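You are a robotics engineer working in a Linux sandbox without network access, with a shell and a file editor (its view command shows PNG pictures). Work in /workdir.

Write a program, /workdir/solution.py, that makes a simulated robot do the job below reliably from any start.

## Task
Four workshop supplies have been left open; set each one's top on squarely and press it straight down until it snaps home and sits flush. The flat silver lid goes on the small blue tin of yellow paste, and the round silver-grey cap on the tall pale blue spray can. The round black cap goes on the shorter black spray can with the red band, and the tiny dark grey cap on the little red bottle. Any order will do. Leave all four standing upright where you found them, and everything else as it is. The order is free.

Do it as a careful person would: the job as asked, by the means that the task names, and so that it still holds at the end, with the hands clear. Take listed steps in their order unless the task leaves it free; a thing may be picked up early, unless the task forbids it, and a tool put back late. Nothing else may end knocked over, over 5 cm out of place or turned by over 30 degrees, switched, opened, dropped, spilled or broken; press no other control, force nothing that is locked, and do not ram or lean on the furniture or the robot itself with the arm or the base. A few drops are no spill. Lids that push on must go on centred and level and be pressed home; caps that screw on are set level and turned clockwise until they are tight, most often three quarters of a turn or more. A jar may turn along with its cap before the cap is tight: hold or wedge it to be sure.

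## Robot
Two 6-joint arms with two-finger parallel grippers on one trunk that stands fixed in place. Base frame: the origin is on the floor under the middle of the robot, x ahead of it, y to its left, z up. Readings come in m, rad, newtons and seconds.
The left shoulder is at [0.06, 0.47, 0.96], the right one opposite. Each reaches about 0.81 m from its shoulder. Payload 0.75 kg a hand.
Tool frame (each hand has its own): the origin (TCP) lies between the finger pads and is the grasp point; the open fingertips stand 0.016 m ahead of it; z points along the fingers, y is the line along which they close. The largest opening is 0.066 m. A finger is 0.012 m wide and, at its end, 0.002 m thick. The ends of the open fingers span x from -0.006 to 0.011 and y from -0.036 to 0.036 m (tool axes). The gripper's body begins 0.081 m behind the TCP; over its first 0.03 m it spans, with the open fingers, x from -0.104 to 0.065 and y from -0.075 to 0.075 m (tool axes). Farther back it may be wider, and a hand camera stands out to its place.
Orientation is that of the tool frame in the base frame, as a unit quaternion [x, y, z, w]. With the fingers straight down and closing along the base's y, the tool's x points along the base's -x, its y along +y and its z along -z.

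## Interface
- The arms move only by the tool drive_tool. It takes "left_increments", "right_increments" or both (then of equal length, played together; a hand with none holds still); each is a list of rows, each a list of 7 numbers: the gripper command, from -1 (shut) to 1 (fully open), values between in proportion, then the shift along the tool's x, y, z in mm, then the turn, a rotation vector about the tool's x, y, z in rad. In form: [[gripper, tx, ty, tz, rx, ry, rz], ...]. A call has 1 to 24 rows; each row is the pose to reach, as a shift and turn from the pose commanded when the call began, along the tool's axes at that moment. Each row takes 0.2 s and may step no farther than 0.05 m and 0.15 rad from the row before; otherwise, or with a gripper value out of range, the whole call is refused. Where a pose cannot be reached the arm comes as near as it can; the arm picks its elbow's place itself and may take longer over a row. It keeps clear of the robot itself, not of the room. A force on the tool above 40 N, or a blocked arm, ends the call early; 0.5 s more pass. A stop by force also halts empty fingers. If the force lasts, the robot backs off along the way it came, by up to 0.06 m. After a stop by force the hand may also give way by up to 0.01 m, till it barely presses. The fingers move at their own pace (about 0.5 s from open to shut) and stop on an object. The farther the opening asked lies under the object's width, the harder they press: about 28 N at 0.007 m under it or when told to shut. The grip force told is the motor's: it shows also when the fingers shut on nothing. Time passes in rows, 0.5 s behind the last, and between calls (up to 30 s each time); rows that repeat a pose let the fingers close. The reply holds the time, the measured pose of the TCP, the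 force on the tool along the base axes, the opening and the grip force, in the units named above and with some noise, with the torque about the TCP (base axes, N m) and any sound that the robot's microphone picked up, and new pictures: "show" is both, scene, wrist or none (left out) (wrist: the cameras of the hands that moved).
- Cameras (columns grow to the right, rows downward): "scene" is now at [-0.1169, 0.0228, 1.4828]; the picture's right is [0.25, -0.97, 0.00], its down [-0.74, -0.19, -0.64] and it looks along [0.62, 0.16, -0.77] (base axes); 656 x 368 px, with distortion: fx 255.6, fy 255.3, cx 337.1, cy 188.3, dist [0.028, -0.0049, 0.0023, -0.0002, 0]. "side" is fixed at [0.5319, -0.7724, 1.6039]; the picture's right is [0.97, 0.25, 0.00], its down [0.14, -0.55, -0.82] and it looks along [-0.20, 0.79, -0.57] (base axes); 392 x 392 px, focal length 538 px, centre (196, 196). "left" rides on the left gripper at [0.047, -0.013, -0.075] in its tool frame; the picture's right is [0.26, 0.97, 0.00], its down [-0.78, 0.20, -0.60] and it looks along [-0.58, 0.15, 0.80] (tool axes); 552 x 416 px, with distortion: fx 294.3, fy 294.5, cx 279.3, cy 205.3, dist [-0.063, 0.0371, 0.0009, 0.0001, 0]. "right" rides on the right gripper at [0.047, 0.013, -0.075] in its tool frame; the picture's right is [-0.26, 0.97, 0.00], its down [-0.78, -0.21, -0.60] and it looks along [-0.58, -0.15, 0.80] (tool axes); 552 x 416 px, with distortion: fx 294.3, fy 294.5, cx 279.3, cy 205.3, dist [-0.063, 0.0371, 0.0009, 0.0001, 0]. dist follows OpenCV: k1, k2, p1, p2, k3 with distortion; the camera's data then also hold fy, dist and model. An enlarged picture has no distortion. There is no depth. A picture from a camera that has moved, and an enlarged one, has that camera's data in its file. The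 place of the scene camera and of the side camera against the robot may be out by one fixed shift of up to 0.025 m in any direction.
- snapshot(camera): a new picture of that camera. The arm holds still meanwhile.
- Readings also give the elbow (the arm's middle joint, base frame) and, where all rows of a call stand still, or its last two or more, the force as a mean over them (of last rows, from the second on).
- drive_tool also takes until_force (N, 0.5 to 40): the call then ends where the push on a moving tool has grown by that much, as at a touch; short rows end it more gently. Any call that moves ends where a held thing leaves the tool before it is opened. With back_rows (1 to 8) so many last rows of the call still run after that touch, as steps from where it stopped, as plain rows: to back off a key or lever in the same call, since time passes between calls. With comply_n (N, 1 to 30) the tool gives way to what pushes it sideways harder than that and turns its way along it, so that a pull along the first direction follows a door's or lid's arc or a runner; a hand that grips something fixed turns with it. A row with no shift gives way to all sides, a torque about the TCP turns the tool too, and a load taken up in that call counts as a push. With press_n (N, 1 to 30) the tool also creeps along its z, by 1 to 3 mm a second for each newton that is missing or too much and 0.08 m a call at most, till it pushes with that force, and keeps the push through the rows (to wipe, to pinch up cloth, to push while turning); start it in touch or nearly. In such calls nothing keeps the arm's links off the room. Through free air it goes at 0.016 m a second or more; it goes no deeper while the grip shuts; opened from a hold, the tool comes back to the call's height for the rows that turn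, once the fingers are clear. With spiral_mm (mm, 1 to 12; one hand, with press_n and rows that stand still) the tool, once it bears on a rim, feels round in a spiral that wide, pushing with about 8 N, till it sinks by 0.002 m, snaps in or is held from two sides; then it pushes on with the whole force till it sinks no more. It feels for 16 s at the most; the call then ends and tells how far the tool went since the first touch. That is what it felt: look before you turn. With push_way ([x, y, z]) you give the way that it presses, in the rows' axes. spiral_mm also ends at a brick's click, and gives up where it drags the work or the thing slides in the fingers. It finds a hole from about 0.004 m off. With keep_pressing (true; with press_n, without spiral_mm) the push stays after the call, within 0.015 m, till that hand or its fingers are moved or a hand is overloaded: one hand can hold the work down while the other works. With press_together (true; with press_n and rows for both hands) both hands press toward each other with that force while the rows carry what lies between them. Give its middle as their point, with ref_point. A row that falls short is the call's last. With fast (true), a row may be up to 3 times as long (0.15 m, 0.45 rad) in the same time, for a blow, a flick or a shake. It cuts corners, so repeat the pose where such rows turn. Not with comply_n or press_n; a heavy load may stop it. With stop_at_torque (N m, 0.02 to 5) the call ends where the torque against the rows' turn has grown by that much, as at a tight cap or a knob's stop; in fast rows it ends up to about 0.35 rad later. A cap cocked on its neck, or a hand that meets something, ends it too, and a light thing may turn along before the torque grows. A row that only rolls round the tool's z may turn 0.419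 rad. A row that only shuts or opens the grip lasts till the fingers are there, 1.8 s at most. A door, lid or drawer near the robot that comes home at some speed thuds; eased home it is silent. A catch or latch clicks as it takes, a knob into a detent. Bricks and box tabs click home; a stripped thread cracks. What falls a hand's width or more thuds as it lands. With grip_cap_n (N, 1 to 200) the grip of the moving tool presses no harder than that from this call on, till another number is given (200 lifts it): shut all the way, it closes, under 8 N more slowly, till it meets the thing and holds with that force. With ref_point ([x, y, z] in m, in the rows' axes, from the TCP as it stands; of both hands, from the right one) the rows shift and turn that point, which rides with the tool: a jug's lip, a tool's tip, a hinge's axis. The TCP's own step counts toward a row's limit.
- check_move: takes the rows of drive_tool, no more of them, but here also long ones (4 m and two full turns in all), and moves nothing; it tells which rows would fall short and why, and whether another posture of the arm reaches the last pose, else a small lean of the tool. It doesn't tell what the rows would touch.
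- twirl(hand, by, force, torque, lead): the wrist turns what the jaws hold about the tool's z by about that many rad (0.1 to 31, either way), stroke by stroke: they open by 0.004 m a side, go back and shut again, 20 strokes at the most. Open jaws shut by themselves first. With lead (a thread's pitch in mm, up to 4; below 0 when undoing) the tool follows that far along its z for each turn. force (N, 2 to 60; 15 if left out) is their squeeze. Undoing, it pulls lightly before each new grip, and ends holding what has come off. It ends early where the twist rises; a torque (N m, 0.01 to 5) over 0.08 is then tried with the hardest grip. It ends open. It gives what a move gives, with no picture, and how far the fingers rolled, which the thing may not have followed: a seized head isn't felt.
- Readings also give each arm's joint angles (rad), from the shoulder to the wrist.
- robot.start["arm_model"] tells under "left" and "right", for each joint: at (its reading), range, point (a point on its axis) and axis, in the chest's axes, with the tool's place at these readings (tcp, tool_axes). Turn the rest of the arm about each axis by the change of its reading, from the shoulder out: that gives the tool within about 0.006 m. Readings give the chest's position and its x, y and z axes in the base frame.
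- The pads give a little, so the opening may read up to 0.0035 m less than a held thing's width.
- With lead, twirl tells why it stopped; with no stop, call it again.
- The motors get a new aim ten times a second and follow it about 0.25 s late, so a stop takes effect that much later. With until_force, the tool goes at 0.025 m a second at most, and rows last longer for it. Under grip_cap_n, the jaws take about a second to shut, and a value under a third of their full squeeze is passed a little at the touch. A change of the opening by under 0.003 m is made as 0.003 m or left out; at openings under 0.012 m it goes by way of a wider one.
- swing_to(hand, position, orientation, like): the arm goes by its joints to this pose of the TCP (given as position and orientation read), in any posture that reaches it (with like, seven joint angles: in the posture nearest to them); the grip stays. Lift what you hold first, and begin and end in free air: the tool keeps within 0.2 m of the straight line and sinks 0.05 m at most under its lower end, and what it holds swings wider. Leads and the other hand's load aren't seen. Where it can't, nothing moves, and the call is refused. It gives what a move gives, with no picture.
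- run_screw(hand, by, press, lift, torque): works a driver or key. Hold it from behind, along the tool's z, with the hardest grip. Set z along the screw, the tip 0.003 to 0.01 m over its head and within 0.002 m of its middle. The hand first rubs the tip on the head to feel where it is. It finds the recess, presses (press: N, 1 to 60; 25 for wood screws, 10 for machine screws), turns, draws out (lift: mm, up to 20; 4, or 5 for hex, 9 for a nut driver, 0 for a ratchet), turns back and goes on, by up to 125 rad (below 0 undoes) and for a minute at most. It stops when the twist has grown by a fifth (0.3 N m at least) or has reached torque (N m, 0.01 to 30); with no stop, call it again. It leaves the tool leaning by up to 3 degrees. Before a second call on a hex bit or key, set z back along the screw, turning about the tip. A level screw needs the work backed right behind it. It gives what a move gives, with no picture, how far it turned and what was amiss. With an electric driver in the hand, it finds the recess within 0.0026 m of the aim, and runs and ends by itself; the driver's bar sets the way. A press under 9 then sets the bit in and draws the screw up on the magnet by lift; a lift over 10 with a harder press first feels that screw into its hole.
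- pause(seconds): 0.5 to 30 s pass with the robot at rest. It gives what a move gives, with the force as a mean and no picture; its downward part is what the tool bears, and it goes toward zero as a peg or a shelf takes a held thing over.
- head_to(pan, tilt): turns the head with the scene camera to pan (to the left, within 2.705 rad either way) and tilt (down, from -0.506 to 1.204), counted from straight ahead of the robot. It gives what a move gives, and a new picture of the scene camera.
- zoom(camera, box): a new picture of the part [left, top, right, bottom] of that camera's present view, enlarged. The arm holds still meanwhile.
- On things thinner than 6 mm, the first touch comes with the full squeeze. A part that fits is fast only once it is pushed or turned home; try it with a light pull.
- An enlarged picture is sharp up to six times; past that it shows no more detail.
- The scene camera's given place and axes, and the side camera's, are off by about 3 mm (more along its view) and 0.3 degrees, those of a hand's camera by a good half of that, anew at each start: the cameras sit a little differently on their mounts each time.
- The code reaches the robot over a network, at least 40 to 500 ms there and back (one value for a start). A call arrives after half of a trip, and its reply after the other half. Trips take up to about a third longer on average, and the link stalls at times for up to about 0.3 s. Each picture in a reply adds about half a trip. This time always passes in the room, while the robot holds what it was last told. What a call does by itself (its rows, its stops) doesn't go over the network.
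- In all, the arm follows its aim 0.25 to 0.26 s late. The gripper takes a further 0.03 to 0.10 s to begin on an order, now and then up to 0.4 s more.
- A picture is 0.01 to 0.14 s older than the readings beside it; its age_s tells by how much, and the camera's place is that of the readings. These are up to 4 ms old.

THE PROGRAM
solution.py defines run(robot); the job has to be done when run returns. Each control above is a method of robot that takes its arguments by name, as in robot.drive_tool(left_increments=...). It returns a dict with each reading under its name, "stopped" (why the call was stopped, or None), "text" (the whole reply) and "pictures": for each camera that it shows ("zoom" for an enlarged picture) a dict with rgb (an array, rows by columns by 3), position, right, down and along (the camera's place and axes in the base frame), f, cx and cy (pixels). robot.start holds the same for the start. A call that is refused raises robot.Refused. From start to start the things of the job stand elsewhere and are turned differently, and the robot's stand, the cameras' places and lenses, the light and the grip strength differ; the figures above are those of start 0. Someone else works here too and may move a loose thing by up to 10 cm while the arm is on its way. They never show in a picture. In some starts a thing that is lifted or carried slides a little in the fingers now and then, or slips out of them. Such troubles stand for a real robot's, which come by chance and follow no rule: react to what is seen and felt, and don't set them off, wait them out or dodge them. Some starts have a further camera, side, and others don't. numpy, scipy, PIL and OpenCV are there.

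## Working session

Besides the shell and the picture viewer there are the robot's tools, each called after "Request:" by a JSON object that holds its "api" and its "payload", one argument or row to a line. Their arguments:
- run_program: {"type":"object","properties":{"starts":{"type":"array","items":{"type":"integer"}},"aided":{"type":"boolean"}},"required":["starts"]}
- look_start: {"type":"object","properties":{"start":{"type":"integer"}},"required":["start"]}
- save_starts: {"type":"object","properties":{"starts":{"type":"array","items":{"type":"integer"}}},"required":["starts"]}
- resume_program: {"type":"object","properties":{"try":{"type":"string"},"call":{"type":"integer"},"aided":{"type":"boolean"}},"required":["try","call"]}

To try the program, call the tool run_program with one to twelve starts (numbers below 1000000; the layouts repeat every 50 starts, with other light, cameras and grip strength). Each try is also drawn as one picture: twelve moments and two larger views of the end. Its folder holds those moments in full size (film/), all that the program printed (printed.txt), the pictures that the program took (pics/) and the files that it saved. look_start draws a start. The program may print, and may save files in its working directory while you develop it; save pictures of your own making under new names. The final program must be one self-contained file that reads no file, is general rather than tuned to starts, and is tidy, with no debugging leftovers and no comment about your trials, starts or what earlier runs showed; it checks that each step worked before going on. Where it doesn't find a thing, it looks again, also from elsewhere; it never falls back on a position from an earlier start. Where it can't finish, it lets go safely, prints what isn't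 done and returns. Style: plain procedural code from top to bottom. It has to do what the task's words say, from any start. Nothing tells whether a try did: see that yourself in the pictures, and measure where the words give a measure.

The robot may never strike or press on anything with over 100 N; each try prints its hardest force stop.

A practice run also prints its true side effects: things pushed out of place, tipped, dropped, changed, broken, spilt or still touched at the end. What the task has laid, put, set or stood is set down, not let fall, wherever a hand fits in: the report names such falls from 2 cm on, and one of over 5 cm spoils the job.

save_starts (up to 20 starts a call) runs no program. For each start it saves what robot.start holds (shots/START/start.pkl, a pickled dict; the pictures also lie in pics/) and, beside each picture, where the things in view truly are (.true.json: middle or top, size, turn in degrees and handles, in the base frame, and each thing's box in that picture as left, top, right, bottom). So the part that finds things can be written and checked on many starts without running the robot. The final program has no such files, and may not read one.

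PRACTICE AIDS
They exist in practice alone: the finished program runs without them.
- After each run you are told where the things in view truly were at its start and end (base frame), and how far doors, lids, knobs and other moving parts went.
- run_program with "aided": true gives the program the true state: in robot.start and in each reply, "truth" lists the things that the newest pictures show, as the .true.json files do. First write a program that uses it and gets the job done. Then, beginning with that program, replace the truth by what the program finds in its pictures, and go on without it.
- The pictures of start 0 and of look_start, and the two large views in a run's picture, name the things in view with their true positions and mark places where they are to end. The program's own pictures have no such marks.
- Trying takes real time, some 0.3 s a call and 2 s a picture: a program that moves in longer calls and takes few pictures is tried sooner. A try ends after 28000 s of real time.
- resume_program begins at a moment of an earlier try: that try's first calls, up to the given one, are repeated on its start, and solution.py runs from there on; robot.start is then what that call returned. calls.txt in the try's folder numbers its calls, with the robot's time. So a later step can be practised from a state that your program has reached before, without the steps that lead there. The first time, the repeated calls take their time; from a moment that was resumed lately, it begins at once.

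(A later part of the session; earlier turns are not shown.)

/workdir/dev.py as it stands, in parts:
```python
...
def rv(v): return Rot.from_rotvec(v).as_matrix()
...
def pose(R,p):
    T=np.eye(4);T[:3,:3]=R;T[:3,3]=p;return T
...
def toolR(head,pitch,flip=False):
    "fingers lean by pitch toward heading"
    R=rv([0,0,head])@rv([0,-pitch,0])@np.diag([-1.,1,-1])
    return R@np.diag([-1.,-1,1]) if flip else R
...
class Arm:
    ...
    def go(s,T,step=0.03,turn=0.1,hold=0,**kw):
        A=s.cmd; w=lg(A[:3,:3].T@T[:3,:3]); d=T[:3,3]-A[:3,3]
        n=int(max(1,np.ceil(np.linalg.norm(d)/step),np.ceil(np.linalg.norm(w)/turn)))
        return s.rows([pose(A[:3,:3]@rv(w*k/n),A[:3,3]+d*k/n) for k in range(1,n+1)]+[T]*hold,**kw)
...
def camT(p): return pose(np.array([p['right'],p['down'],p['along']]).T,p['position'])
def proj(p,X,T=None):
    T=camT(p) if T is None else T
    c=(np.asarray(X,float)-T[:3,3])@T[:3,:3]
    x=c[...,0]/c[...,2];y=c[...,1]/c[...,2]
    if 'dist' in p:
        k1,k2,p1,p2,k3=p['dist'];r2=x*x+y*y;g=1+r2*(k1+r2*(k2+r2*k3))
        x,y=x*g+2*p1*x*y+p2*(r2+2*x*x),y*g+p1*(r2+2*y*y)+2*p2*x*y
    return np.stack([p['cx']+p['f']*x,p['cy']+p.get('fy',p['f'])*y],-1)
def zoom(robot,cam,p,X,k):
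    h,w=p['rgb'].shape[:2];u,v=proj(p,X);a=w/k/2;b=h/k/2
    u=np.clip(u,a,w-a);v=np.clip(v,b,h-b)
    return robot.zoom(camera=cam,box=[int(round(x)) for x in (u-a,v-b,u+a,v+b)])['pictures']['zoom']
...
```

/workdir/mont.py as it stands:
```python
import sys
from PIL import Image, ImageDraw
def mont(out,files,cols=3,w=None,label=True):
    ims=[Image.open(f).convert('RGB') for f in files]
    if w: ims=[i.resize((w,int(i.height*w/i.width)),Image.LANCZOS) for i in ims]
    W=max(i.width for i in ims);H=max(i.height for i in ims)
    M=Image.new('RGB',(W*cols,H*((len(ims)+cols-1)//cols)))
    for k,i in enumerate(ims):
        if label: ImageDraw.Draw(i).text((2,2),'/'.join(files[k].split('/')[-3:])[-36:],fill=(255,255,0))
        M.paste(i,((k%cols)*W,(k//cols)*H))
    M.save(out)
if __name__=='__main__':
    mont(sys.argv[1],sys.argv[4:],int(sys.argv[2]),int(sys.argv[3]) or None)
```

View /workdir/v/a.png

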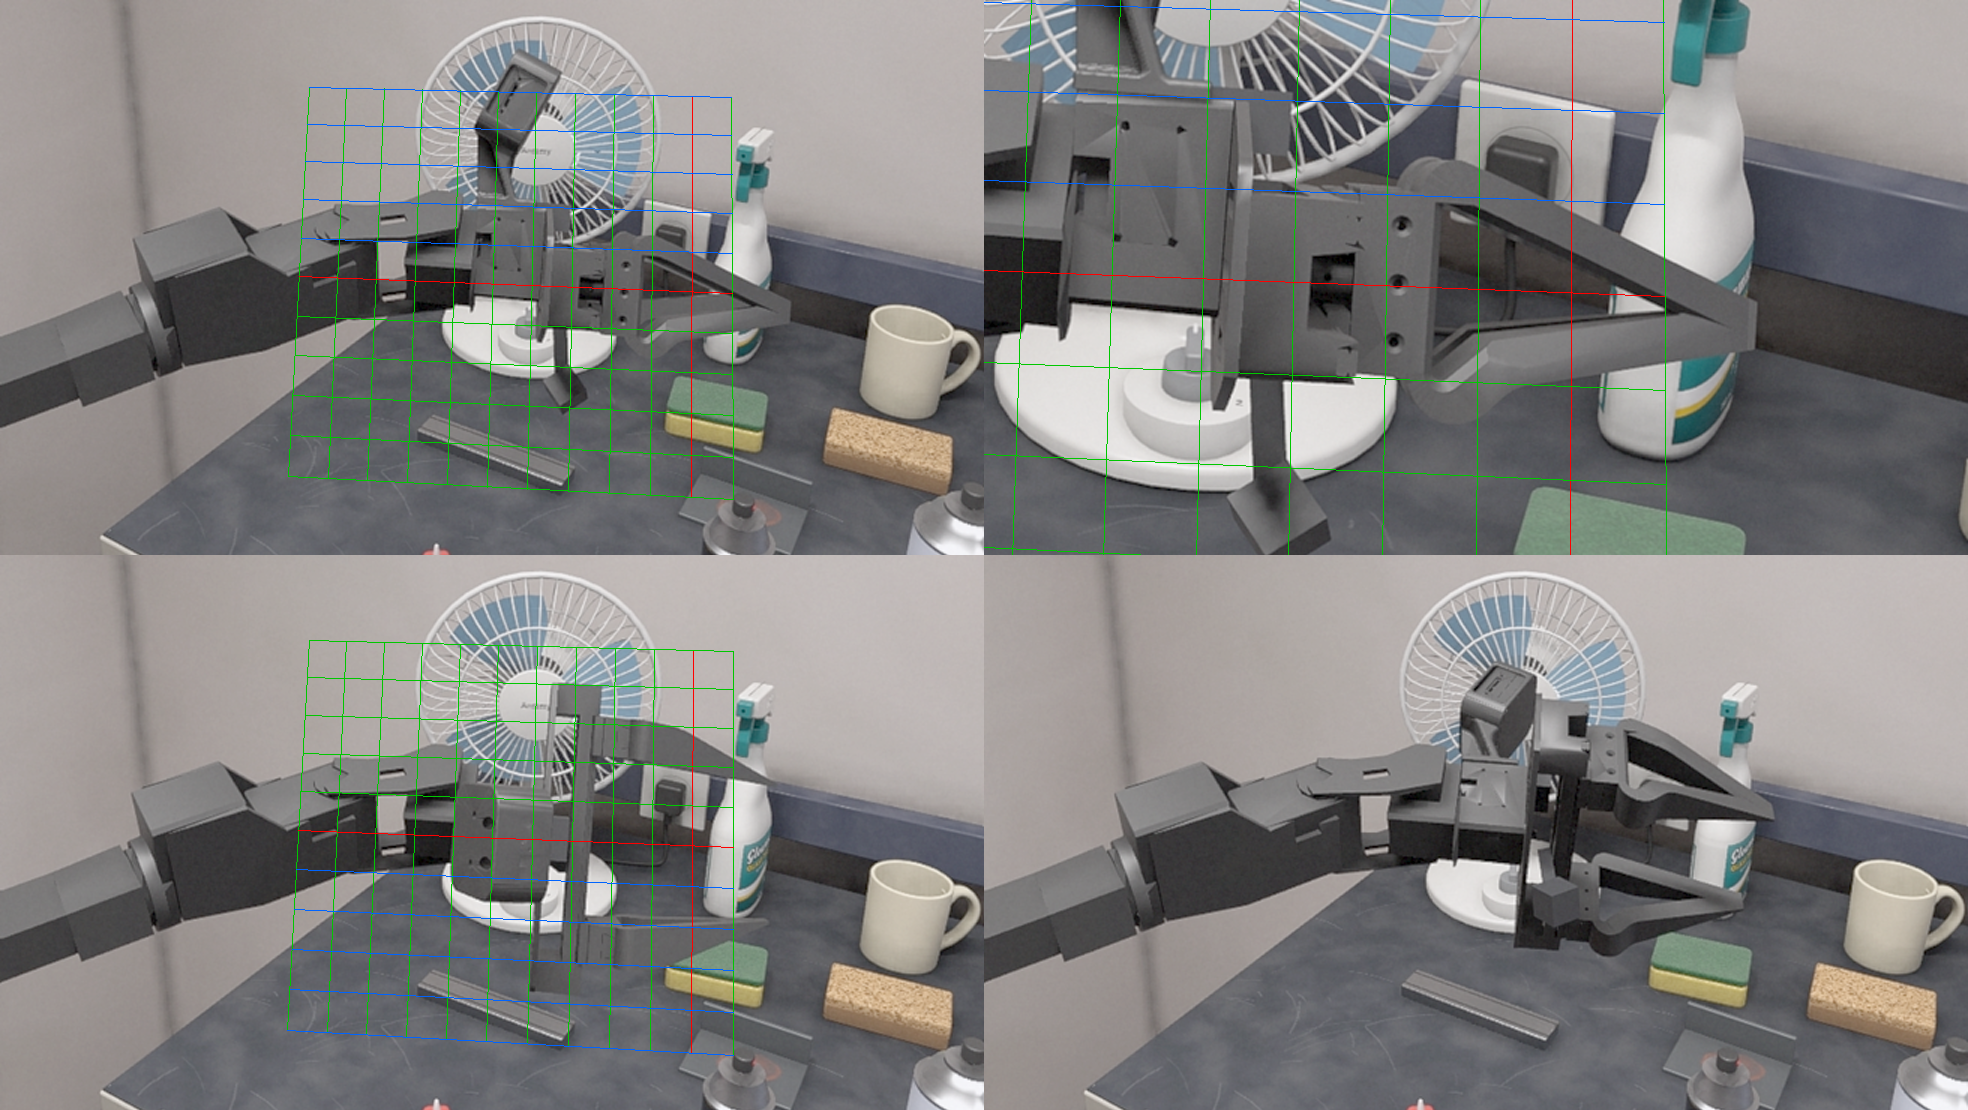

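```bash
cd /workdir; cat > t2.py <<'E'
from dev import *
from scipy.optimize import least_squares
for s in range(0,30,2):
    st=pickle.load(open(f'shots/{s}/start.pkl','rb'))
    res=[]
    for c in ['scene','side','left']:
        p=st['pictures'][c]; th=json.load(open(f'shots/{s}/pics/000_{c}.true.json'))['things']
        h,w=p['rgb'].shape[:2]
        th=[t for t in th if 'box' in t and t['box'][0]>0 and t['box'][1]>0 and t['box'][2]<w-1 and t['box'][3]<h-1 and 'size' in t and t['size'][2]<0.06 and t['size'][0]<0.07]
        if len(th)<3: continue
        X=np.array([t['centre'] for t in th]); U=np.array([[(t['box'][0]+t['box'][2])/2,(t['box'][1]+t['box'][3])/2] for t in th])
        T=camT(p)
        def f(x):
            return (proj(p,X,pose(T[:3,:3],T[:3,3]+x) if c!='left' else pose(rv(x)@T[:3,:3],T[:3,3]))-U).ravel()
        r=least_squares(f,np.zeros(3),loss='soft_l1')
        res.append((c,np.round(r.x*(1000 if c!='left' else 57.3),1).tolist(),round(float(np.sqrt(np.mean(r.fun**2))),1)))
    print(s,res)
E
python3 t2.py; python3 mont.py v/a.png 2 0 runs/005_start0/pics/008_left.png runs/005_start0/pics/010_left.png
```

```text
0 [('scene', [-4.7, 15.1, -8.4], 0.3), ('side', [-4.4, 9.9, -4.3], 0.4), ('left', [2.7, -0.4, 0.3], 2.1)]
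2 [('scene', [4.7, 12.5, -13.9], 0.3), ('side', [-1.5, 14.4, -12.7], 0.5), ('left', [-1.0, -2.3, 0.5], 3.7)]
4 [('scene', [-5.0, -11.2, -10.4], 0.4), ('side', [0.2, -15.0, -9.1], 0.3), ('left', [-0.3, -1.8, 1.1], 5.9)]
6 [('scene', [7.8, 2.3, -11.9], 0.3), ('side', [12.3, 6.4, -7.9], 0.3), ('left', [1.7, -1.8, -0.2], 1.2)]
8 [('scene', [2.6, 14.4, -9.8], 0.3), ('side', [1.8, 13.3, -17.5], 0.3), ('left', [0.6, -1.6, -2.5], 0.4)]
10 [('scene', [14.7, -7.6, -8.1], 0.4), ('side', [3.7, 1.3, -17.2], 0.7), ('left', [1.8, -0.9, -0.3], 4.2)]
12 [('scene', [-1.0, -8.0, -6.6], 0.4), ('side', [1.9, -11.1, -6.4], 0.3), ('left', [-0.8, 0.1, 7.2], 5.1)]
14 [('scene', [-6.0, -4.5, -6.9], 0.6), ('side', [-9.1, -8.6, -11.9], 0.4), ('left', [1.5, -2.0, 2.4], 6.7)]
16 [('scene', [-2.7, 18.8, -11.6], 0.2), ('side', [3.8, 17.0, -10.6], 0.1), ('left', [-3.7, -0.7, -0.1], 1.2)]
18 [('scene', [7.1, 11.0, -15.5], 0.3), ('side', [4.3, 15.0, -6.5], 0.3), ('left', [-0.6, -1.0, 2.4], 1.6)]
20 [('scene', [17.9, 2.8, -15.2], 0.2), ('side', [14.9, -1.6, -10.2], 0.3), ('left', [-0.3, 0.8, 1.4], 0.4)]
22 [('scene', [-11.0, -14.3, -3.3], 0.3), ('side', [-4.8, -9.3, -15.6], 0.2), ('left', [-1.2, 0.9, -0.0], 0.5)]
24 [('scene', [5.5, -16.5, -12.9], 0.3), ('side', [5.9, -17.9, -12.1], 0.2), ('left', [0.5, -1.2, -3.3], 0.2)]
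26 [('scene', [-11.0, -4.3, -10.8], 0.4), ('side', [-12.1, -9.9, -5.5], 1.1), ('left', [-1.0, 1.0, -1.8], 1.2)]
28 [('scene', [4.9, 13.5, -15.9], 0.4), ('side', [-1.1, 17.0, -14.1], 0.2)]
```

View /workdir/v/a.png

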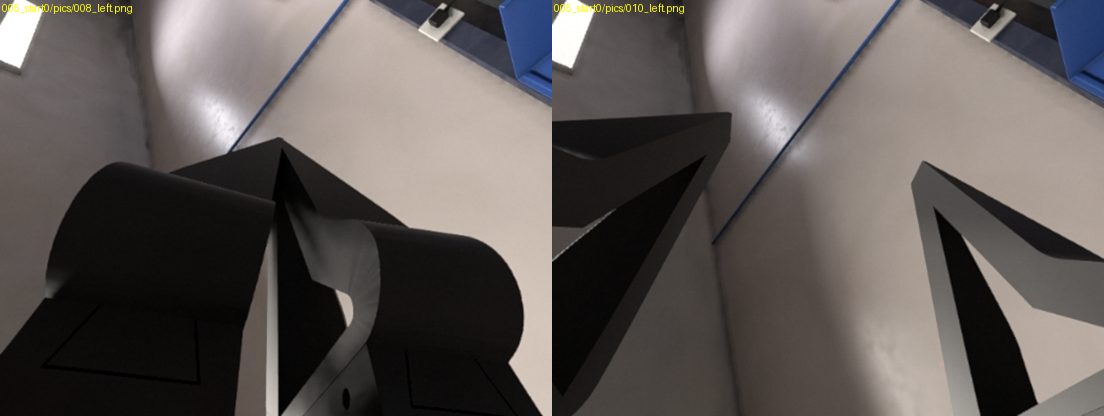

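```bash
cd /workdir; cat > solution.py <<'E'
import sys; sys.path.insert(0,'/workdir')
from dev import *
def run(robot):
    L=Arm(robot,'left'); R=Arm(robot,'right')
    L.go(pose(toolR(0.3,0),[0.25,0.55,1.18])); R.go(pose(toolR(-0.3,0),[0.25,-0.55,1.18]))
    r=robot.head_to(pan=0.05,tilt=0.75); p=r['pictures']['scene']
    maps=[p]
    for x,ys in ((0.43,(-0.42,-0.15,0.12,0.39)),(0.68,(-0.5,-0.17,0.16,0.49))):
        for y in ys: maps.append(zoom(robot,'scene',p,(x,y,0.9),5.5))
    truth=r['truth']
    out=[]
    rng=np.random.default_rng(0)
    def shot(A,tag):
        A.go(A.cmd,hold=2,show='wrist')
        out.append(dict(h=A.h,tag=tag,T=A.T,cmd=A.cmd.copy(),q=A.q,F=A.F,pic=A.r['pictures'][A.h],truth=A.r['truth']))
    for i in range(16):
        P=np.array([rng.uniform(0.36,0.52),rng.uniform(-0.42,-0.14),rng.uniform(1.0,1.13)])
        T=pose(toolR(rng.uniform(-0.7,1.2),rng.uniform(-0.2,0.5))@rv([rng.uniform(-.25,.25),0,0]),P)
        R.go(T); shot(R,'rand')
    T=pose(toolR(0.4,0.1),[0.47,-0.27,1.0])
    R.go(T); shot(R,'mid')
    for d in [(20,0,0,0,0,0),(0,20,0,0,0,0),(0,0,20,0,0,0),(0,0,0,.15,0,0),(0,0,0,0,.15,0),(0,0,0,0,0,.15)]:
        for s in (1,-1):
            d=np.array(d); R.go(pose(rv(s*d[3:])@T[:3,:3],T[:3,3]+s*d[:3]/1000),hold=1); R.go(T); shot(R,'back%s'%(s*d))
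    pickle.dump(dict(maps=maps,truth=truth,out=out,model=robot.start['arm_model']),open('cal.pkl','wb'))
E
```

```text
(no output)
```

Request:
{"api": "run_program", "payload": {
  "starts": [0,6],
  "aided": true
}}

```text
start 0: the program ran to its end; ended at 124 s after 81 calls; force stops 0; side effects: none; picture: runs/006_start0/film.png
truly, at the start (base frame, m): flux tin middle [0.57, -0.15, 0.908], turned -27.0 degrees; zinc spray can middle [0.545, 0.05, 0.988], turned -21.0 degrees; glue activator can middle [0.497, 0.185, 0.972], turned -1.0 degrees; threadlock bottle middle [0.449, 0.407, 0.925], turned -53.0 degrees; glue activator can button middle [0.497, 0.185, 1.053], slid to -0.0 (shut 0.0, open 0.003); threadlock cap middle [0.4, 0.278, 0.907], turned -90.0 degrees; glue activator can cap middle [0.4, 0.168, 0.919], turned -90.0 degrees; zinc spray can button middle [0.545, 0.05, 1.086], slid to -0.0 (shut 0.0, open 0.003); zinc spray can cap middle [0.4, 0.048, 0.919], turned -90.0 degrees; aluminium block middle [0.66, -0.49, 0.915], turned -90.0 degrees
truly, at the end (base frame, m): flux tin middle [0.57, -0.15, 0.908], turned -27.0 degrees; zinc spray can middle [0.545, 0.05, 0.988], turned -21.0 degrees; glue activator can middle [0.497, 0.185, 0.972], turned -1.0 degrees; threadlock bottle middle [0.449, 0.407, 0.925], turned -53.0 degrees; flux tin lid middle [0.4, -0.072, 0.902], turned -90.0 degrees; plywood sign middle [0.67, -0.09, 0.904], turned -90.0 degrees; aluminium block middle [0.66, -0.49, 0.915], turned -90.0 degrees; zinc spray can cap middle [0.4, 0.048, 0.919], turned -90.0 degrees; zinc spray can button middle [0.545, 0.05, 1.086], slid to -0.0 (shut 0.0, open 0.003); kitchen scale middle [0.8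, -0.33, 0.909], turned -90.0 degrees; threadlock cap middle [0.4, 0.278, 0.907], turned -90.0 degrees
truly, parts that move: glue activator can button slides from 0 (shut) to 3 (open) mm: -0 at the start, -0 to -0 on the way, -0 at the end; zinc spray can button slides from 0 (shut) to 3 (open) mm: -0 at the start, -0 to -0 on the way, -0 at the end; kitchen scale tare button slides from 0 (shut) to 2 (open) mm: -0 at the start, -0 to -0 on the way, -0 at the end

start 6: the program ran to its end; ended at 120 s after 81 calls; force stops 0; side effects: none; picture: runs/006_start6/film.png
truly, at the start (base frame, m): flux tin middle [0.456, -0.159, 0.908], turned -50.0 degrees; zinc spray can middle [0.524, 0.047, 0.988], turned -144.0 degrees; glue activator can middle [0.527, 0.262, 0.972], turned 138.0 degrees; threadlock bottle middle [0.376, 0.233, 0.925], turned -29.0 degrees; glue activator can button middle [0.527, 0.262, 1.053], slid to -0.0 (shut 0.0, open 0.003); glue activator can cap middle [0.4, 0.158, 0.919], turned -90.0 degrees; threadlock cap middle [0.4, 0.268, 0.907], turned -90.0 degrees; zinc spray can button middle [0.524, 0.047, 1.086], slid to -0.0 (shut 0.0, open 0.003); zinc spray can cap middle [0.4, 0.038, 0.919], turned -90.0 degrees; flux tin lid middle [0.4, -0.082, 0.902], turned -90.0 degrees; aluminium block middle [0.66, -0.44, 0.915], turned -90.0 degrees
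truly, at the end (base frame, m): flux tin middle [0.456, -0.159, 0.908], turned -50.0 degrees; zinc spray can middle [0.524, 0.047, 0.988], turned -144.0 degrees; glue activator can middle [0.527, 0.262, 0.972], turned 138.0 degrees; threadlock bottle middle [0.376, 0.233, 0.925], turned -29.0 degrees; flux tin lid middle [0.4, -0.082, 0.902], turned -90.0 degrees; kitchen scale tare button middle [0.714, -0.335, 0.919], slid to -0.0 (shut 0.0, open 0.002); aluminium block middle [0.66, -0.44, 0.915], turned -90.0 degrees; plywood sign middle [0.67, -0.04, 0.904], turned -90.0 degrees; zinc spray can cap middle [0.4, 0.038, 0.919], turned -90.0 degrees; zinc spray can button middle [0.524, 0.047, 1.086], slid to -0.0 (shut 0.0, open 0.003); kitchen scale middle [0.8, -0.28, 0.909], turned -90.0 degrees; threadlock cap middle [0.4, 0.268, 0.907], turned -90.0 degrees; glue activator can button middle [0.527, 0.262, 1.053], slid to -0.0 (shut 0.0, open 0.003); glue activator can cap middle [0.4, 0.158, 0.919], turned -90.0 degrees
truly, parts that move: glue activator can button slides from 0 (shut) to 3 (open) mm: -0 at the start, -0 to -0 on the way, -0 at the end; zinc spray can button slides from 0 (shut) to 3 (open) mm: -0 at the start, -0 to -0 on the way, -0 at the end; kitchen scale tare button slides from 0 (shut) to 2 (open) mm: -0 at the start, -0 to -0 on the way, -0 at the end
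```

```bash
cd /workdir; cat > t3.py <<'E'
from dev import *
from scipy.optimize import least_squares
X0,Y0,RES=0.30,-0.70,0.0005
NX,NY=1200,2700
def ortho(p,T,x0=X0,y0=Y0,nx=NX,ny=NY,res=RES):
    gx,gy=np.meshgrid(x0+res*np.arange(nx),y0+res*np.arange(ny),indexing='ij')
    X=np.stack([gx,gy,np.full_like(gx,0.9)],-1)
    U=proj(p,X,T).astype(np.float32)
    h,w=p['rgb'].shape[:2]
    c=(X-T[:3,3])@T[:3,:3]
    ok=(U[...,0]>1)&(U[...,0]<w-2)&(U[...,1]>1)&(U[...,1]<h-2)&(c[...,2]>0.6*np.linalg.norm(c,axis=-1))
    g=np.log(p['rgb'].astype(np.float32).mean(2)+5)
    return cv2.remap(g,U[...,0],U[...,1],cv2.INTER_LINEAR),ok
def band(g,ok,s1=1.0,s2=8):
    m=ok.astype(np.float32)
    f=lambda s:cv2.GaussianBlur(g*m,(0,0),s)/(cv2.GaussianBlur(m,(0,0),s)+1e-6)
    return (f(s1)-f(s2))*m
def scene_true(D):
    p=D['maps'][0]; th=[t for t in D['truth'] if 'box' in t and 'size' in t and t['size'][0]<0.07]
    T=camT(p)
    def pts(t):
        a,b,c=np.array(t['size'])/2; R=rv([0,0,np.radians(t['yaw'])])
        if abs(a-b)<1e-4: P=[[a*np.cos(k),a*np.sin(k),z] for k in np.linspace(0,6.28,40) for z in (-c,c)]
        else: P=[[i*a,j*b,k*c] for i in(-1,1) for j in(-1,1) for k in(-1,1)]
        return np.array(P)@R.T+t['centre']
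    th=[t for t in th if t['size'][2]<0.06]
    def f(x):
        o=[]
        for t in th:
            U=proj(p,pts(t),pose(T[:3,:3],T[:3,3]+x)); b=np.array(t['box'])
            o+=list((U.min(0)+U.max(0))/2-(b[:2]+b[2:]-1)/2)
        return o
    r=least_squares(f,np.zeros(3)); print('scene shift',r.x*1000,np.std(r.fun))
    return r.x
def build(D,shift):
    S=np.zeros((NX,NY),np.float32);W=S.copy()
    for p in D['maps'][1:]:
        T=camT(p);T[:3,3]+=shift
        g,ok=ortho(p,T); b=band(g,ok); S+=b; W+=ok
    return S/np.maximum(W,1),W>0
if __name__=='__main__':
    D=pickle.load(open('runs/006_start6/cal.pkl','rb'))
    sh=scene_true(D); M,ok=build(D,sh)
    o=D['out'][16]; g,k=ortho(o['pic'],camT(o['pic'])); b=band(g,k)
    f=lambda a:np.clip(128+a*900,0,255).astype(np.uint8)[::-1,::-1]
    cv2.imwrite('v/a.png',np.vstack([f(M[:800,300:2100]),f(b[:600,300:2100])]))
E
python3 t3.py
```

```text
scene shift [0. 0. 0.] nan
numpy/_core/_methods.py:222: RuntimeWarning: Degrees of freedom <= 0 for slice
  ret = _var(a, axis=axis, dtype=dtype, out=out, ddof=ddof,
numpy/_core/_methods.py:180: RuntimeWarning: invalid value encountered in divide
  arrmean = um.true_divide(arrmean, div, out=arrmean,
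numpy/_core/_methods.py:214: RuntimeWarning: invalid value encountered in scalar divide
  ret = ret.dtype.type(ret / rcount)
```

View /workdir/v/a.png

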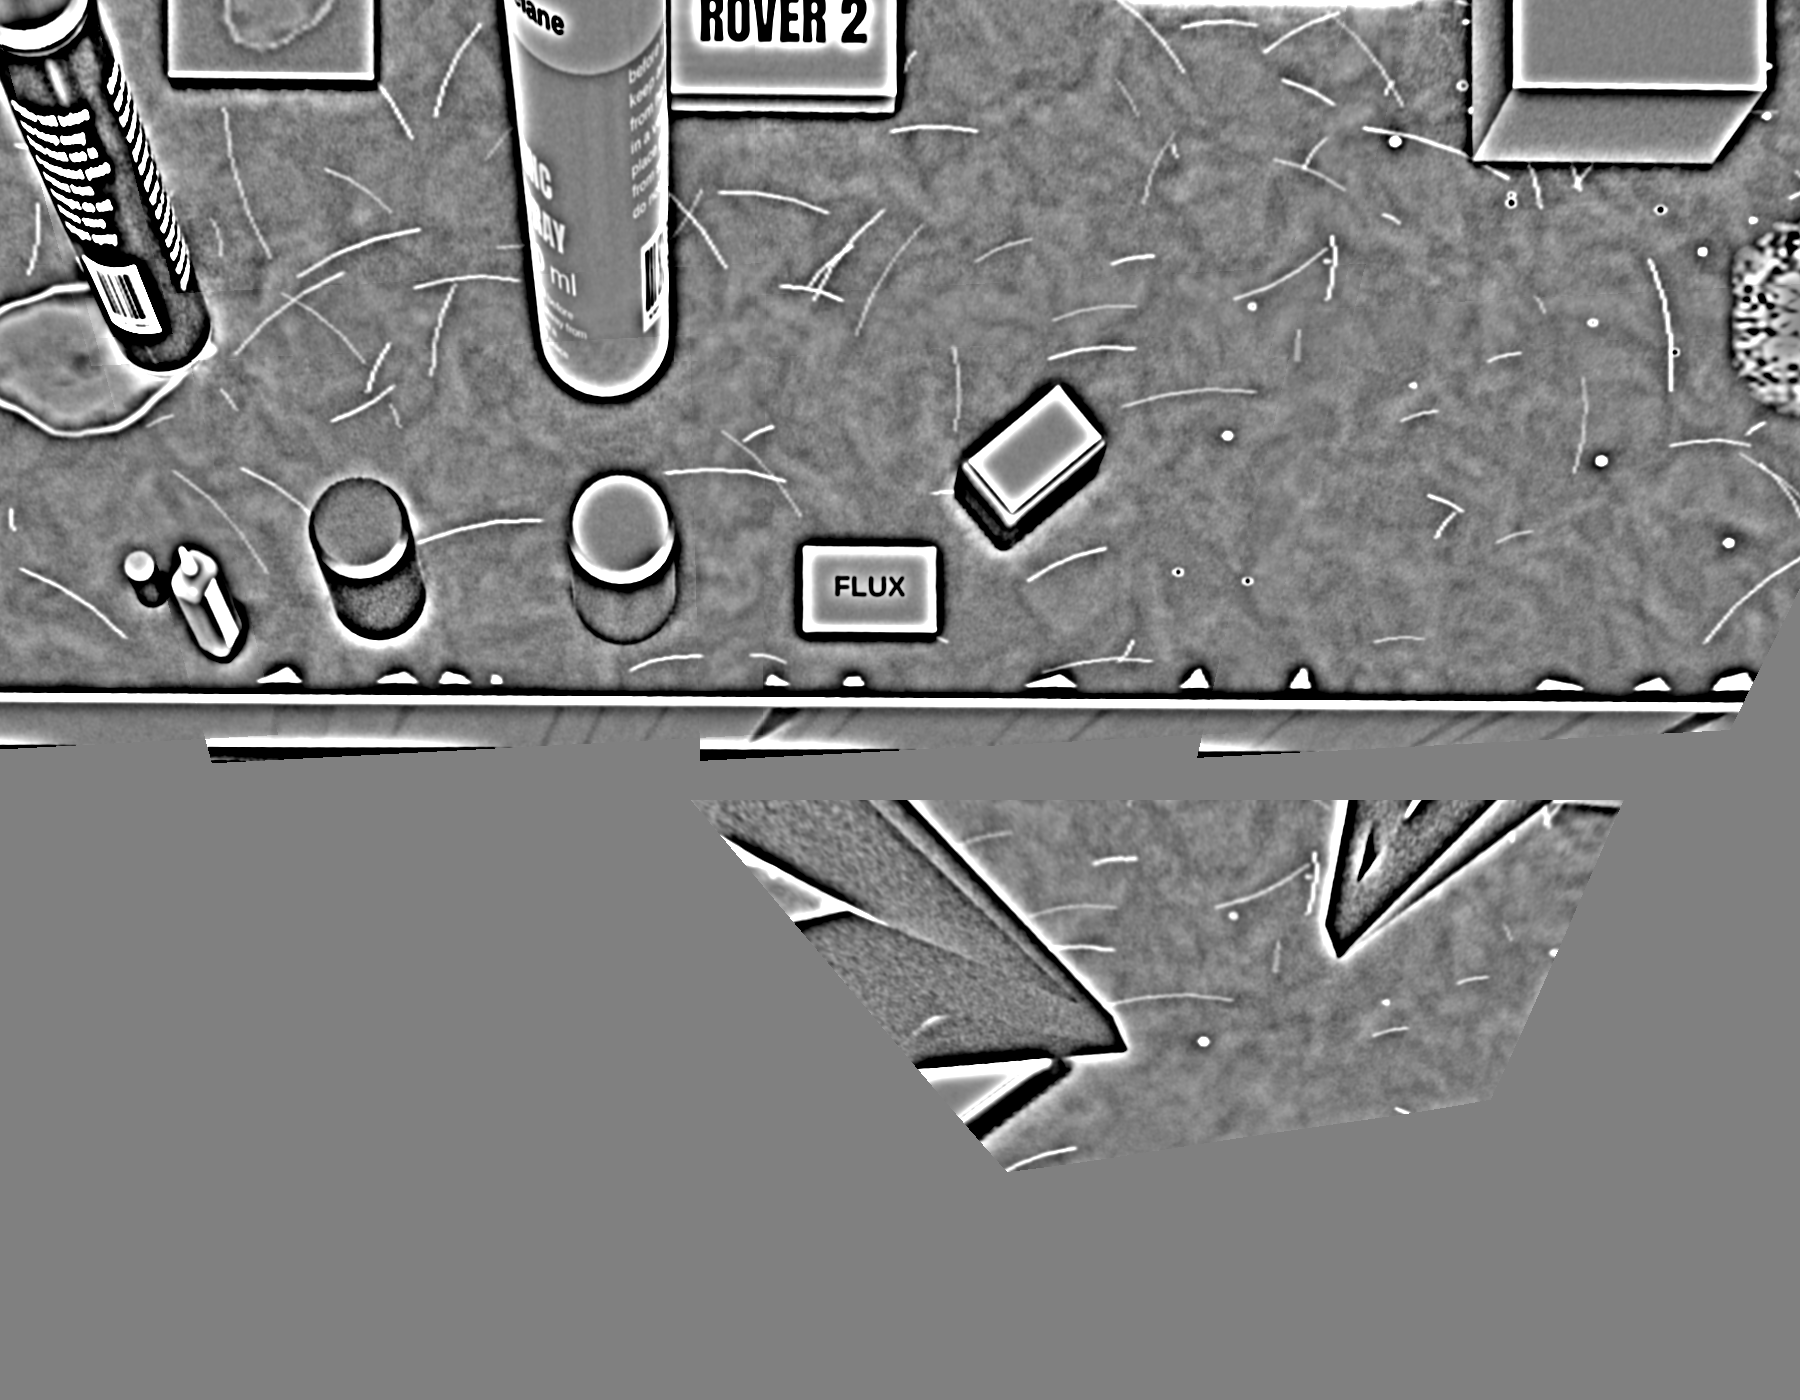

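```bash
cd /workdir; cat > t4.py <<'E'
from t3 import *
import time
def rays(p,U):
    K=np.array([[p['f'],0,p['cx']],[0,p.get('fy',p['f']),p['cy']],[0,0,1.]])
    n=cv2.undistortPoints(np.asarray(U,np.float64).reshape(-1,1,2),K,np.array(p.get('dist',np.zeros(5)),float)).reshape(np.shape(U))
    return np.concatenate([n,np.ones(n.shape[:-1]+(1,))],-1)
def buildraw(D,shift):
    S=np.zeros((NX,NY),np.float32);W=S.copy()
    for p in D['maps'][1:]:
        T=camT(p);T[:3,3]+=shift
        g,ok=ortho(p,T); w=np.minimum(cv2.distanceTransform(ok.astype(np.uint8),cv2.DIST_L1,3),60); S+=g*w; W+=w
    return np.where(W>0,S/np.maximum(W,1e-6),np.nan).astype(np.float32)
def step(T,x): return pose(rv(x[3:])@T[:3,:3],T[:3,3]+x[:3])
def locate(M,p,T0,dbg=None):
    h,w=p['rgb'].shape[:2]
    G=np.stack(np.meshgrid(np.arange(w),np.arange(h)),-1).astype(float); Rr=rays(p,G)
    g=np.log(p['rgb'].astype(np.float32).mean(2)+5)
    T=T0.copy(); rng=np.random.default_rng(0)
    for s1,half,search,stride,tol in [(1.6,22,50,24,4.0),(1.1,16,8,18,1.5),(1.0,16,3,18,0.7)]:
        d=Rr@T[:3,:3].T; t=(0.9-T[2,3])/np.minimum(d[...,2],-1e-3); X=T[:3,3]+d*t[...,None]
        m=cv2.remap(M,((X[...,1]-Y0)/RES).astype(np.float32),((X[...,0]-X0)/RES).astype(np.float32),cv2.INTER_LINEAR,borderValue=float('nan'))
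        ok=np.isfinite(m)&(t<0.7); m=np.nan_to_num(m)
        a=np.tanh(band(m,ok,s1,s1*5)/0.04); b=np.tanh(band(g,np.ones_like(ok),s1,s1*5)/0.04)
        bp=cv2.copyMakeBorder(b,search,search,search,search,cv2.BORDER_CONSTANT,value=0)
        P=[];U=[];Wt=[]
        for v in range(half,h-half,stride):
            for u in range(half,w-half,stride):
                if ok[v-half:v+half+1,u-half:u+half+1].mean()<0.95: continue
                c=cv2.matchTemplate(bp[v-half:v+half+1+2*search,u-half:u+half+1+2*search],a[v-half:v+half+1,u-half:u+half+1],cv2.TM_CCOEFF_NORMED)
                _,best,_,(i,j)=cv2.minMaxLoc(c)
                if best<0.45 or min(i,j)==0 or max(i,j)==2*search: continue
                n=c[j-1:j+2,i-1:i+2].astype(float)
                gr=np.array([n[1,2]-n[1,0],n[2,1]-n[0,1]])/2; xy=(n[2,2]+n[0,0]-n[0,2]-n[2,0])/4
                H=-np.array([[n[1,2]+n[1,0]-2*best,xy],[xy,n[2,1]+n[0,1]-2*best]])
                e,V=np.linalg.eigh(H)
                if e[0]<=1e-4: continue
                o=np.clip(np.linalg.solve(H,gr),-1,1)
                P.append(X[v,u]);U.append([u+i-search+o[0],v+j-search+o[1]]);Wt.append((V*np.sqrt(e/e[1])).T)
        if len(P)<8: return None,0,0
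        P,U,Wt=map(np.array,(P,U,Wt))
        def res(x): return np.einsum('nij,nj->ni',Wt,proj(p,P,step(T,x))-U)
        r0=res(np.zeros(6)); J=np.stack([(res(e*1e-5)-r0)/1e-5 for e in np.eye(6)],-1)
        prior=np.diag([1/0.02]*3+[1/0.1]*3)
        bestn=-1
        for k in range(300):
            idx=rng.choice(len(P),2 if search>20 else 3,replace=False)
            A=J[idx].reshape(-1,6); x=-np.linalg.solve(A.T@A/tol**2+prior**2,A.T@r0[idx].ravel()/tol**2)
            n=np.exp(-np.sum((r0+J@x)**2,1)/(2*tol**2)).sum()
            if n>bestn: bestn,bx=n,x
        x=bx
        for k in range(12):
            r=res(x); wt=1/(1+np.sum(r**2,1)/tol**2)**2
            A=(J*wt[:,None,None]).reshape(-1,6); Hs=A.T@J.reshape(-1,6)/tol**2
            x=x-np.linalg.solve(Hs+prior**2,A.T@r.ravel()/tol**2+prior**2@x)
        r=np.linalg.norm(res(x),axis=1); T=step(T,x)
    inl=r<1.0
    return T,inl.sum(),np.sqrt(np.mean(r[inl]**2)), np.linalg.inv(Hs+prior**2)
if __name__=='__main__':
  for s,sh in ((0,[-4.7,15.1,-8.4]),(6,[7.8,2.3,-11.9])):
    D=pickle.load(open(f'runs/006_start{s}/cal.pkl','rb'))
    M=buildraw(D,np.array(sh)/1000); t0=time.time(); R=[]
    for o in D['out']:
        C=camT(o['pic']); T,n,e,*cov=locate(M,o['pic'],C)
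        if T is None: print('fail');continue
        Tt=T@inv(C)@o['T']; o['true']=Tt; o['n']=n; o['cov']=cov[0]
        print(o['tag'][:34].ljust(12),n,'%.2f'%e,np.round((Tt[:3,3]-o['T'][:3,3])*1000,1),np.round(np.degrees(lg(Tt[:3,:3]@o['T'][:3,:3].T)),2),'q',np.round(o['q'][[0,1,3,4,5,6]],2))
    print(time.time()-t0)
    pickle.dump(dict(out=[{k:v for k,v in o.items() if k!='pic'} for o in D['out']],model=D['model']),open(f'loc{s}.pkl','wb'))
E
python3 t4.py
```

```text
rand         124 0.44 [ 2.9 -4.5 -1.9] [-1.12 -0.13 -2.05] q [ 0.49  0.23  1.51 -0.42  1.47  1.26]
rand         142 0.43 [ 1.5  3.8 -5.1] [-1.2   1.57 -1.42] q [ 0.4   0.28  1.22  0.41  1.52 -0.72]
rand         149 0.38 [ 3.1 -2.  -3.6] [-0.56  0.59 -2.11] q [ 0.25  0.07  1.44 -0.25  1.33  0.63]
rand         139 0.44 [ 4.1 -3.3 -3.4] [-1.02  0.22 -2.04] q [ 0.59  0.06  1.72 -0.29  1.31  1.13]
rand         171 0.44 [ 1.1  3.6 -4.9] [-0.85  1.16 -2.01] q [ 0.3   0.09  1.25  0.16  1.56 -0.83]
rand         178 0.44 [ 2.1  2.3 -4.8] [-1.03  1.33 -1.74] q [ 0.3   0.19  1.47  0.15  1.35 -0.41]
rand         210 0.43 [ 5.  -0.5 -4.5] [-0.99  0.62 -2.25] q [ 0.7   0.33  0.93 -0.07  1.67  0.69]
rand         224 0.47 [ 1.5  1.2 -4.6] [-1.17  0.63 -2.06] q [ 0.39  0.24  1.32 -0.08  1.6  -0.61]
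rand         210 0.42 [ 6.9 -1.1 -3.5] [-0.6   0.51 -2.16] q [ 0.86 -0.02  1.56 -0.27  1.25  1.09]
rand         218 0.42 [ 0.4  2.4 -3.7] [-1.34  1.43 -1.7 ] q [ 0.17  0.12  1.44  0.16  1.74 -0.62]
rand         212 0.41 [ 2.2  0.1 -4.3] [-1.1   0.79 -1.84] q [ 0.33  0.09  1.65 -0.09  1.41 -0.06]
rand         146 0.38 [ 4.9 -3.3 -2.3] [-1.23 -0.29 -2.27] q [ 0.88  0.47  0.98 -0.29  1.85  1.34]
rand         224 0.39 [ 5.8 -2.  -2.9] [-0.88 -0.08 -2.37] q [ 0.85  0.48  0.93 -0.35  1.74  0.71]
rand         195 0.38 [ 3.5 -0.5 -4. ] [-0.88  0.54 -2.27] q [ 0.45  0.4   0.94 -0.18  1.69  0.19]
rand         234 0.44 [ 2.6  0.8 -4.2] [-1.22  0.25 -2.31] q [ 0.68  0.4   0.93 -0.17  1.89 -0.44]
rand         111 0.50 [ 5.3  2.1 -5. ] [-0.45  0.9  -1.71] q [ 0.65  0.36  1.39 -0.12  0.89 -0.18]
mid          149 0.44 [ 3.1  0.2 -4.7] [-1.11  0.86 -1.86] q [ 0.46  0.31  1.41 -0.01  1.36  0.06]
back[20  0  0  0  0  0] 156 0.42 [ 3.4  0.5 -5.1] [-1.19  0.94 -1.89] q [ 0.46  0.31  1.4  -0.01  1.37  0.06]
back[-20   0   0   0   0   0] 167 0.42 [ 3.2  0.4 -4.3] [-1.12  0.99 -1.9 ] q [ 0.46  0.27  1.41 -0.01  1.36  0.06]
back[ 0 20  0  0  0  0] 166 0.44 [ 3.3 -0.  -5. ] [-1.07  0.88 -1.87] q [ 0.46  0.3   1.4  -0.02  1.37  0.07]
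back[  0 -20   0   0   0   0] 163 0.46 [ 3.2  0.3 -4.6] [-1.07  0.89 -1.88] q [ 0.46  0.28  1.41 -0.01  1.36  0.06]
back[ 0  0 20  0  0  0] 168 0.47 [ 3.2  0.1 -4.6] [-1.13  0.95 -1.9 ] q [ 0.46  0.28  1.4  -0.01  1.37  0.06]
back[  0   0 -20   0   0   0] 167 0.45 [ 3.3  0.4 -4.5] [-1.06  0.95 -1.86] q [ 0.46  0.28  1.41 -0.01  1.36  0.06]
back[0.   0.   0.   0.15 0.   0.   161 0.46 [ 3.3  0.6 -4.4] [-1.14  0.92 -1.91] q [ 0.45  0.27  1.42 -0.01  1.36  0.06]
back[-0.   -0.   -0.   -0.15 -0.   151 0.44 [ 3.3  0.  -5. ] [-1.16  0.81 -1.87] q [ 0.46  0.31  1.4  -0.02  1.36  0.06]
back[0.   0.   0.   0.   0.15 0.   159 0.46 [ 3.2  0.3 -4.7] [-1.16  0.96 -1.87] q [ 0.46  0.31  1.4  -0.01  1.37  0.06]
back[-0.   -0.   -0.   -0.   -0.15 172 0.46 [ 3.3  0.2 -4.8] [-1.08  0.88 -1.87] q [ 0.46  0.27  1.42 -0.01  1.36  0.06]
back[0.   0.   0.   0.   0.   0.15 171 0.43 [ 3.4  0.2 -4.6] [-1.05  0.96 -1.86] q [ 0.46  0.27  1.41 -0.01  1.36  0.06]
back[-0.   -0.   -0.   -0.   -0.   168 0.45 [ 3.2  0.4 -4.8] [-1.12  0.85 -1.92] q [ 0.46  0.28  1.41 -0.01  1.36  0.06]
11.765329360961914
rand         146 0.48 [0.  0.3 4. ] [-2.68  0.85  1.38] q [ 0.5   0.23  1.51 -0.42  1.47  1.26]
rand         150 0.38 [-1.5 -0.8 -5.6] [-1.85 -0.87  2.11] q [ 0.4   0.28  1.23  0.42  1.52 -0.73]
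rand         142 0.42 [-2.2  0.2 -1.1] [-2.55  0.88  1.19] q [ 0.25  0.07  1.45 -0.25  1.33  0.63]
rand         148 0.49 [ 1.1 -1.7  2.5] [-2.72  0.35  1.93] q [ 0.59  0.06  1.71 -0.29  1.32  1.13]
rand         160 0.46 [-2.6 -0.3 -4.5] [-2.15 -0.23  1.62] q [ 0.3   0.08  1.26  0.15  1.55 -0.83]
rand         236 0.49 [-1.5  0.1 -2.9] [-2.2  -0.08  2.14] q [ 0.3   0.19  1.46  0.14  1.36 -0.4 ]
rand         209 0.45 [ 0.4 -3.7 -1. ] [-2.48 -0.51  1.08] q [ 0.69  0.33  0.94 -0.06  1.67  0.69]
rand         239 0.47 [-0.5  0.7 -1.2] [-2.07  0.17  1.65] q [ 0.39  0.24  1.32 -0.08  1.61 -0.61]
rand         206 0.40 [ 2.6 -3.6 -0.2] [-2.92 -0.82  1.2 ] q [ 0.86 -0.02  1.56 -0.27  1.25  1.08]
rand         251 0.48 [-1.5  1.  -2.1] [-1.65  0.41  1.92] q [ 0.17  0.12  1.44  0.16  1.74 -0.62]
rand         268 0.51 [-0.1 -0.1 -0.1] [-2.12  0.5   2.17] q [ 0.33  0.1   1.65 -0.09  1.41 -0.06]
rand         152 0.43 [ 1.8 -2.2  4.2] [-2.5   0.01  1.16] q [ 0.88  0.47  0.98 -0.29  1.86  1.34]
rand         189 0.35 [ 1.7 -1.8  4.1] [-2.51 -0.13  0.95] q [ 0.85  0.47  0.94 -0.35  1.74  0.71]
rand         192 0.45 [-1.  -0.7 -0.3] [-2.33  0.31  0.97] q [ 0.45  0.41  0.91 -0.18  1.7   0.18]
rand         218 0.50 [ 0.2 -1.2 -0.7] [-2.02 -0.42  1.16] q [ 0.68  0.41  0.94 -0.17  1.88 -0.44]
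rand         170 0.44 [ 1.  -0.6 -2.2] [-2.7  -0.84  1.98] q [ 0.66  0.36  1.4  -0.13  0.89 -0.18]
mid          217 0.46 [ 0.1 -0.9 -0.6] [-2.25  0.11  2.19] q [ 0.46  0.31  1.41 -0.01  1.36  0.06]
back[20  0  0  0  0  0] 205 0.44 [-0.  -0.8 -0. ] [-2.23  0.21  2.17] q [ 0.45  0.31  1.4  -0.01  1.36  0.05]
back[-20   0   0   0   0   0] 222 0.47 [ 0.2 -1.2 -0.1] [-2.26  0.16  2.17] q [ 0.46  0.27  1.42 -0.01  1.36  0.06]
back[ 0 20  0  0  0  0] 212 0.44 [ 0.3 -0.9  0.1] [-2.29  0.18  2.12] q [ 0.46  0.3   1.4  -0.01  1.37  0.06]
back[  0 -20   0   0   0   0] 205 0.45 [ 0.1 -1.  -0.3] [-2.26  0.19  2.13] q [ 0.45  0.28  1.42 -0.01  1.36  0.05]
back[ 0  0 20  0  0  0] 221 0.47 [ 0.1 -1.2  0.1] [-2.26  0.15  2.09] q [ 0.45  0.28  1.4  -0.01  1.37  0.05]
back[  0   0 -20   0   0   0] 214 0.44 [-0.  -0.9 -0.2] [-2.26  0.15  2.14] q [ 0.45  0.28  1.42 -0.01  1.36  0.05]
back[0.   0.   0.   0.15 0.   0.   216 0.47 [ 0.2 -1.  -0.4] [-2.28  0.08  2.15] q [ 0.45  0.27  1.42 -0.01  1.36  0.05]
back[-0.   -0.   -0.   -0.15 -0.   218 0.45 [-0.  -1.2 -0.2] [-2.26  0.14  2.16] q [ 0.46  0.31  1.4  -0.01  1.37  0.06]
back[0.   0.   0.   0.   0.15 0.   209 0.47 [-0.  -1.1 -0.6] [-2.3   0.08  2.18] q [ 0.45  0.31  1.41 -0.    1.36  0.06]
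back[-0.   -0.   -0.   -0.   -0.15 206 0.47 [ 0.2 -1.2 -0.4] [-2.31  0.05  2.11] q [ 0.46  0.27  1.42 -0.01  1.36  0.06]
back[0.   0.   0.   0.   0.   0.15 220 0.46 [ 0.2 -1.4 -0.3] [-2.27  0.14  2.13] q [ 0.46  0.27  1.42 -0.01  1.36  0.06]
back[-0.   -0.   -0.   -0.   -0.   218 0.47 [-0.  -1.1 -0.2] [-2.31  0.14  2.11] q [ 0.46  0.27  1.41 -0.02  1.36  0.06]
11.531907558441162
```

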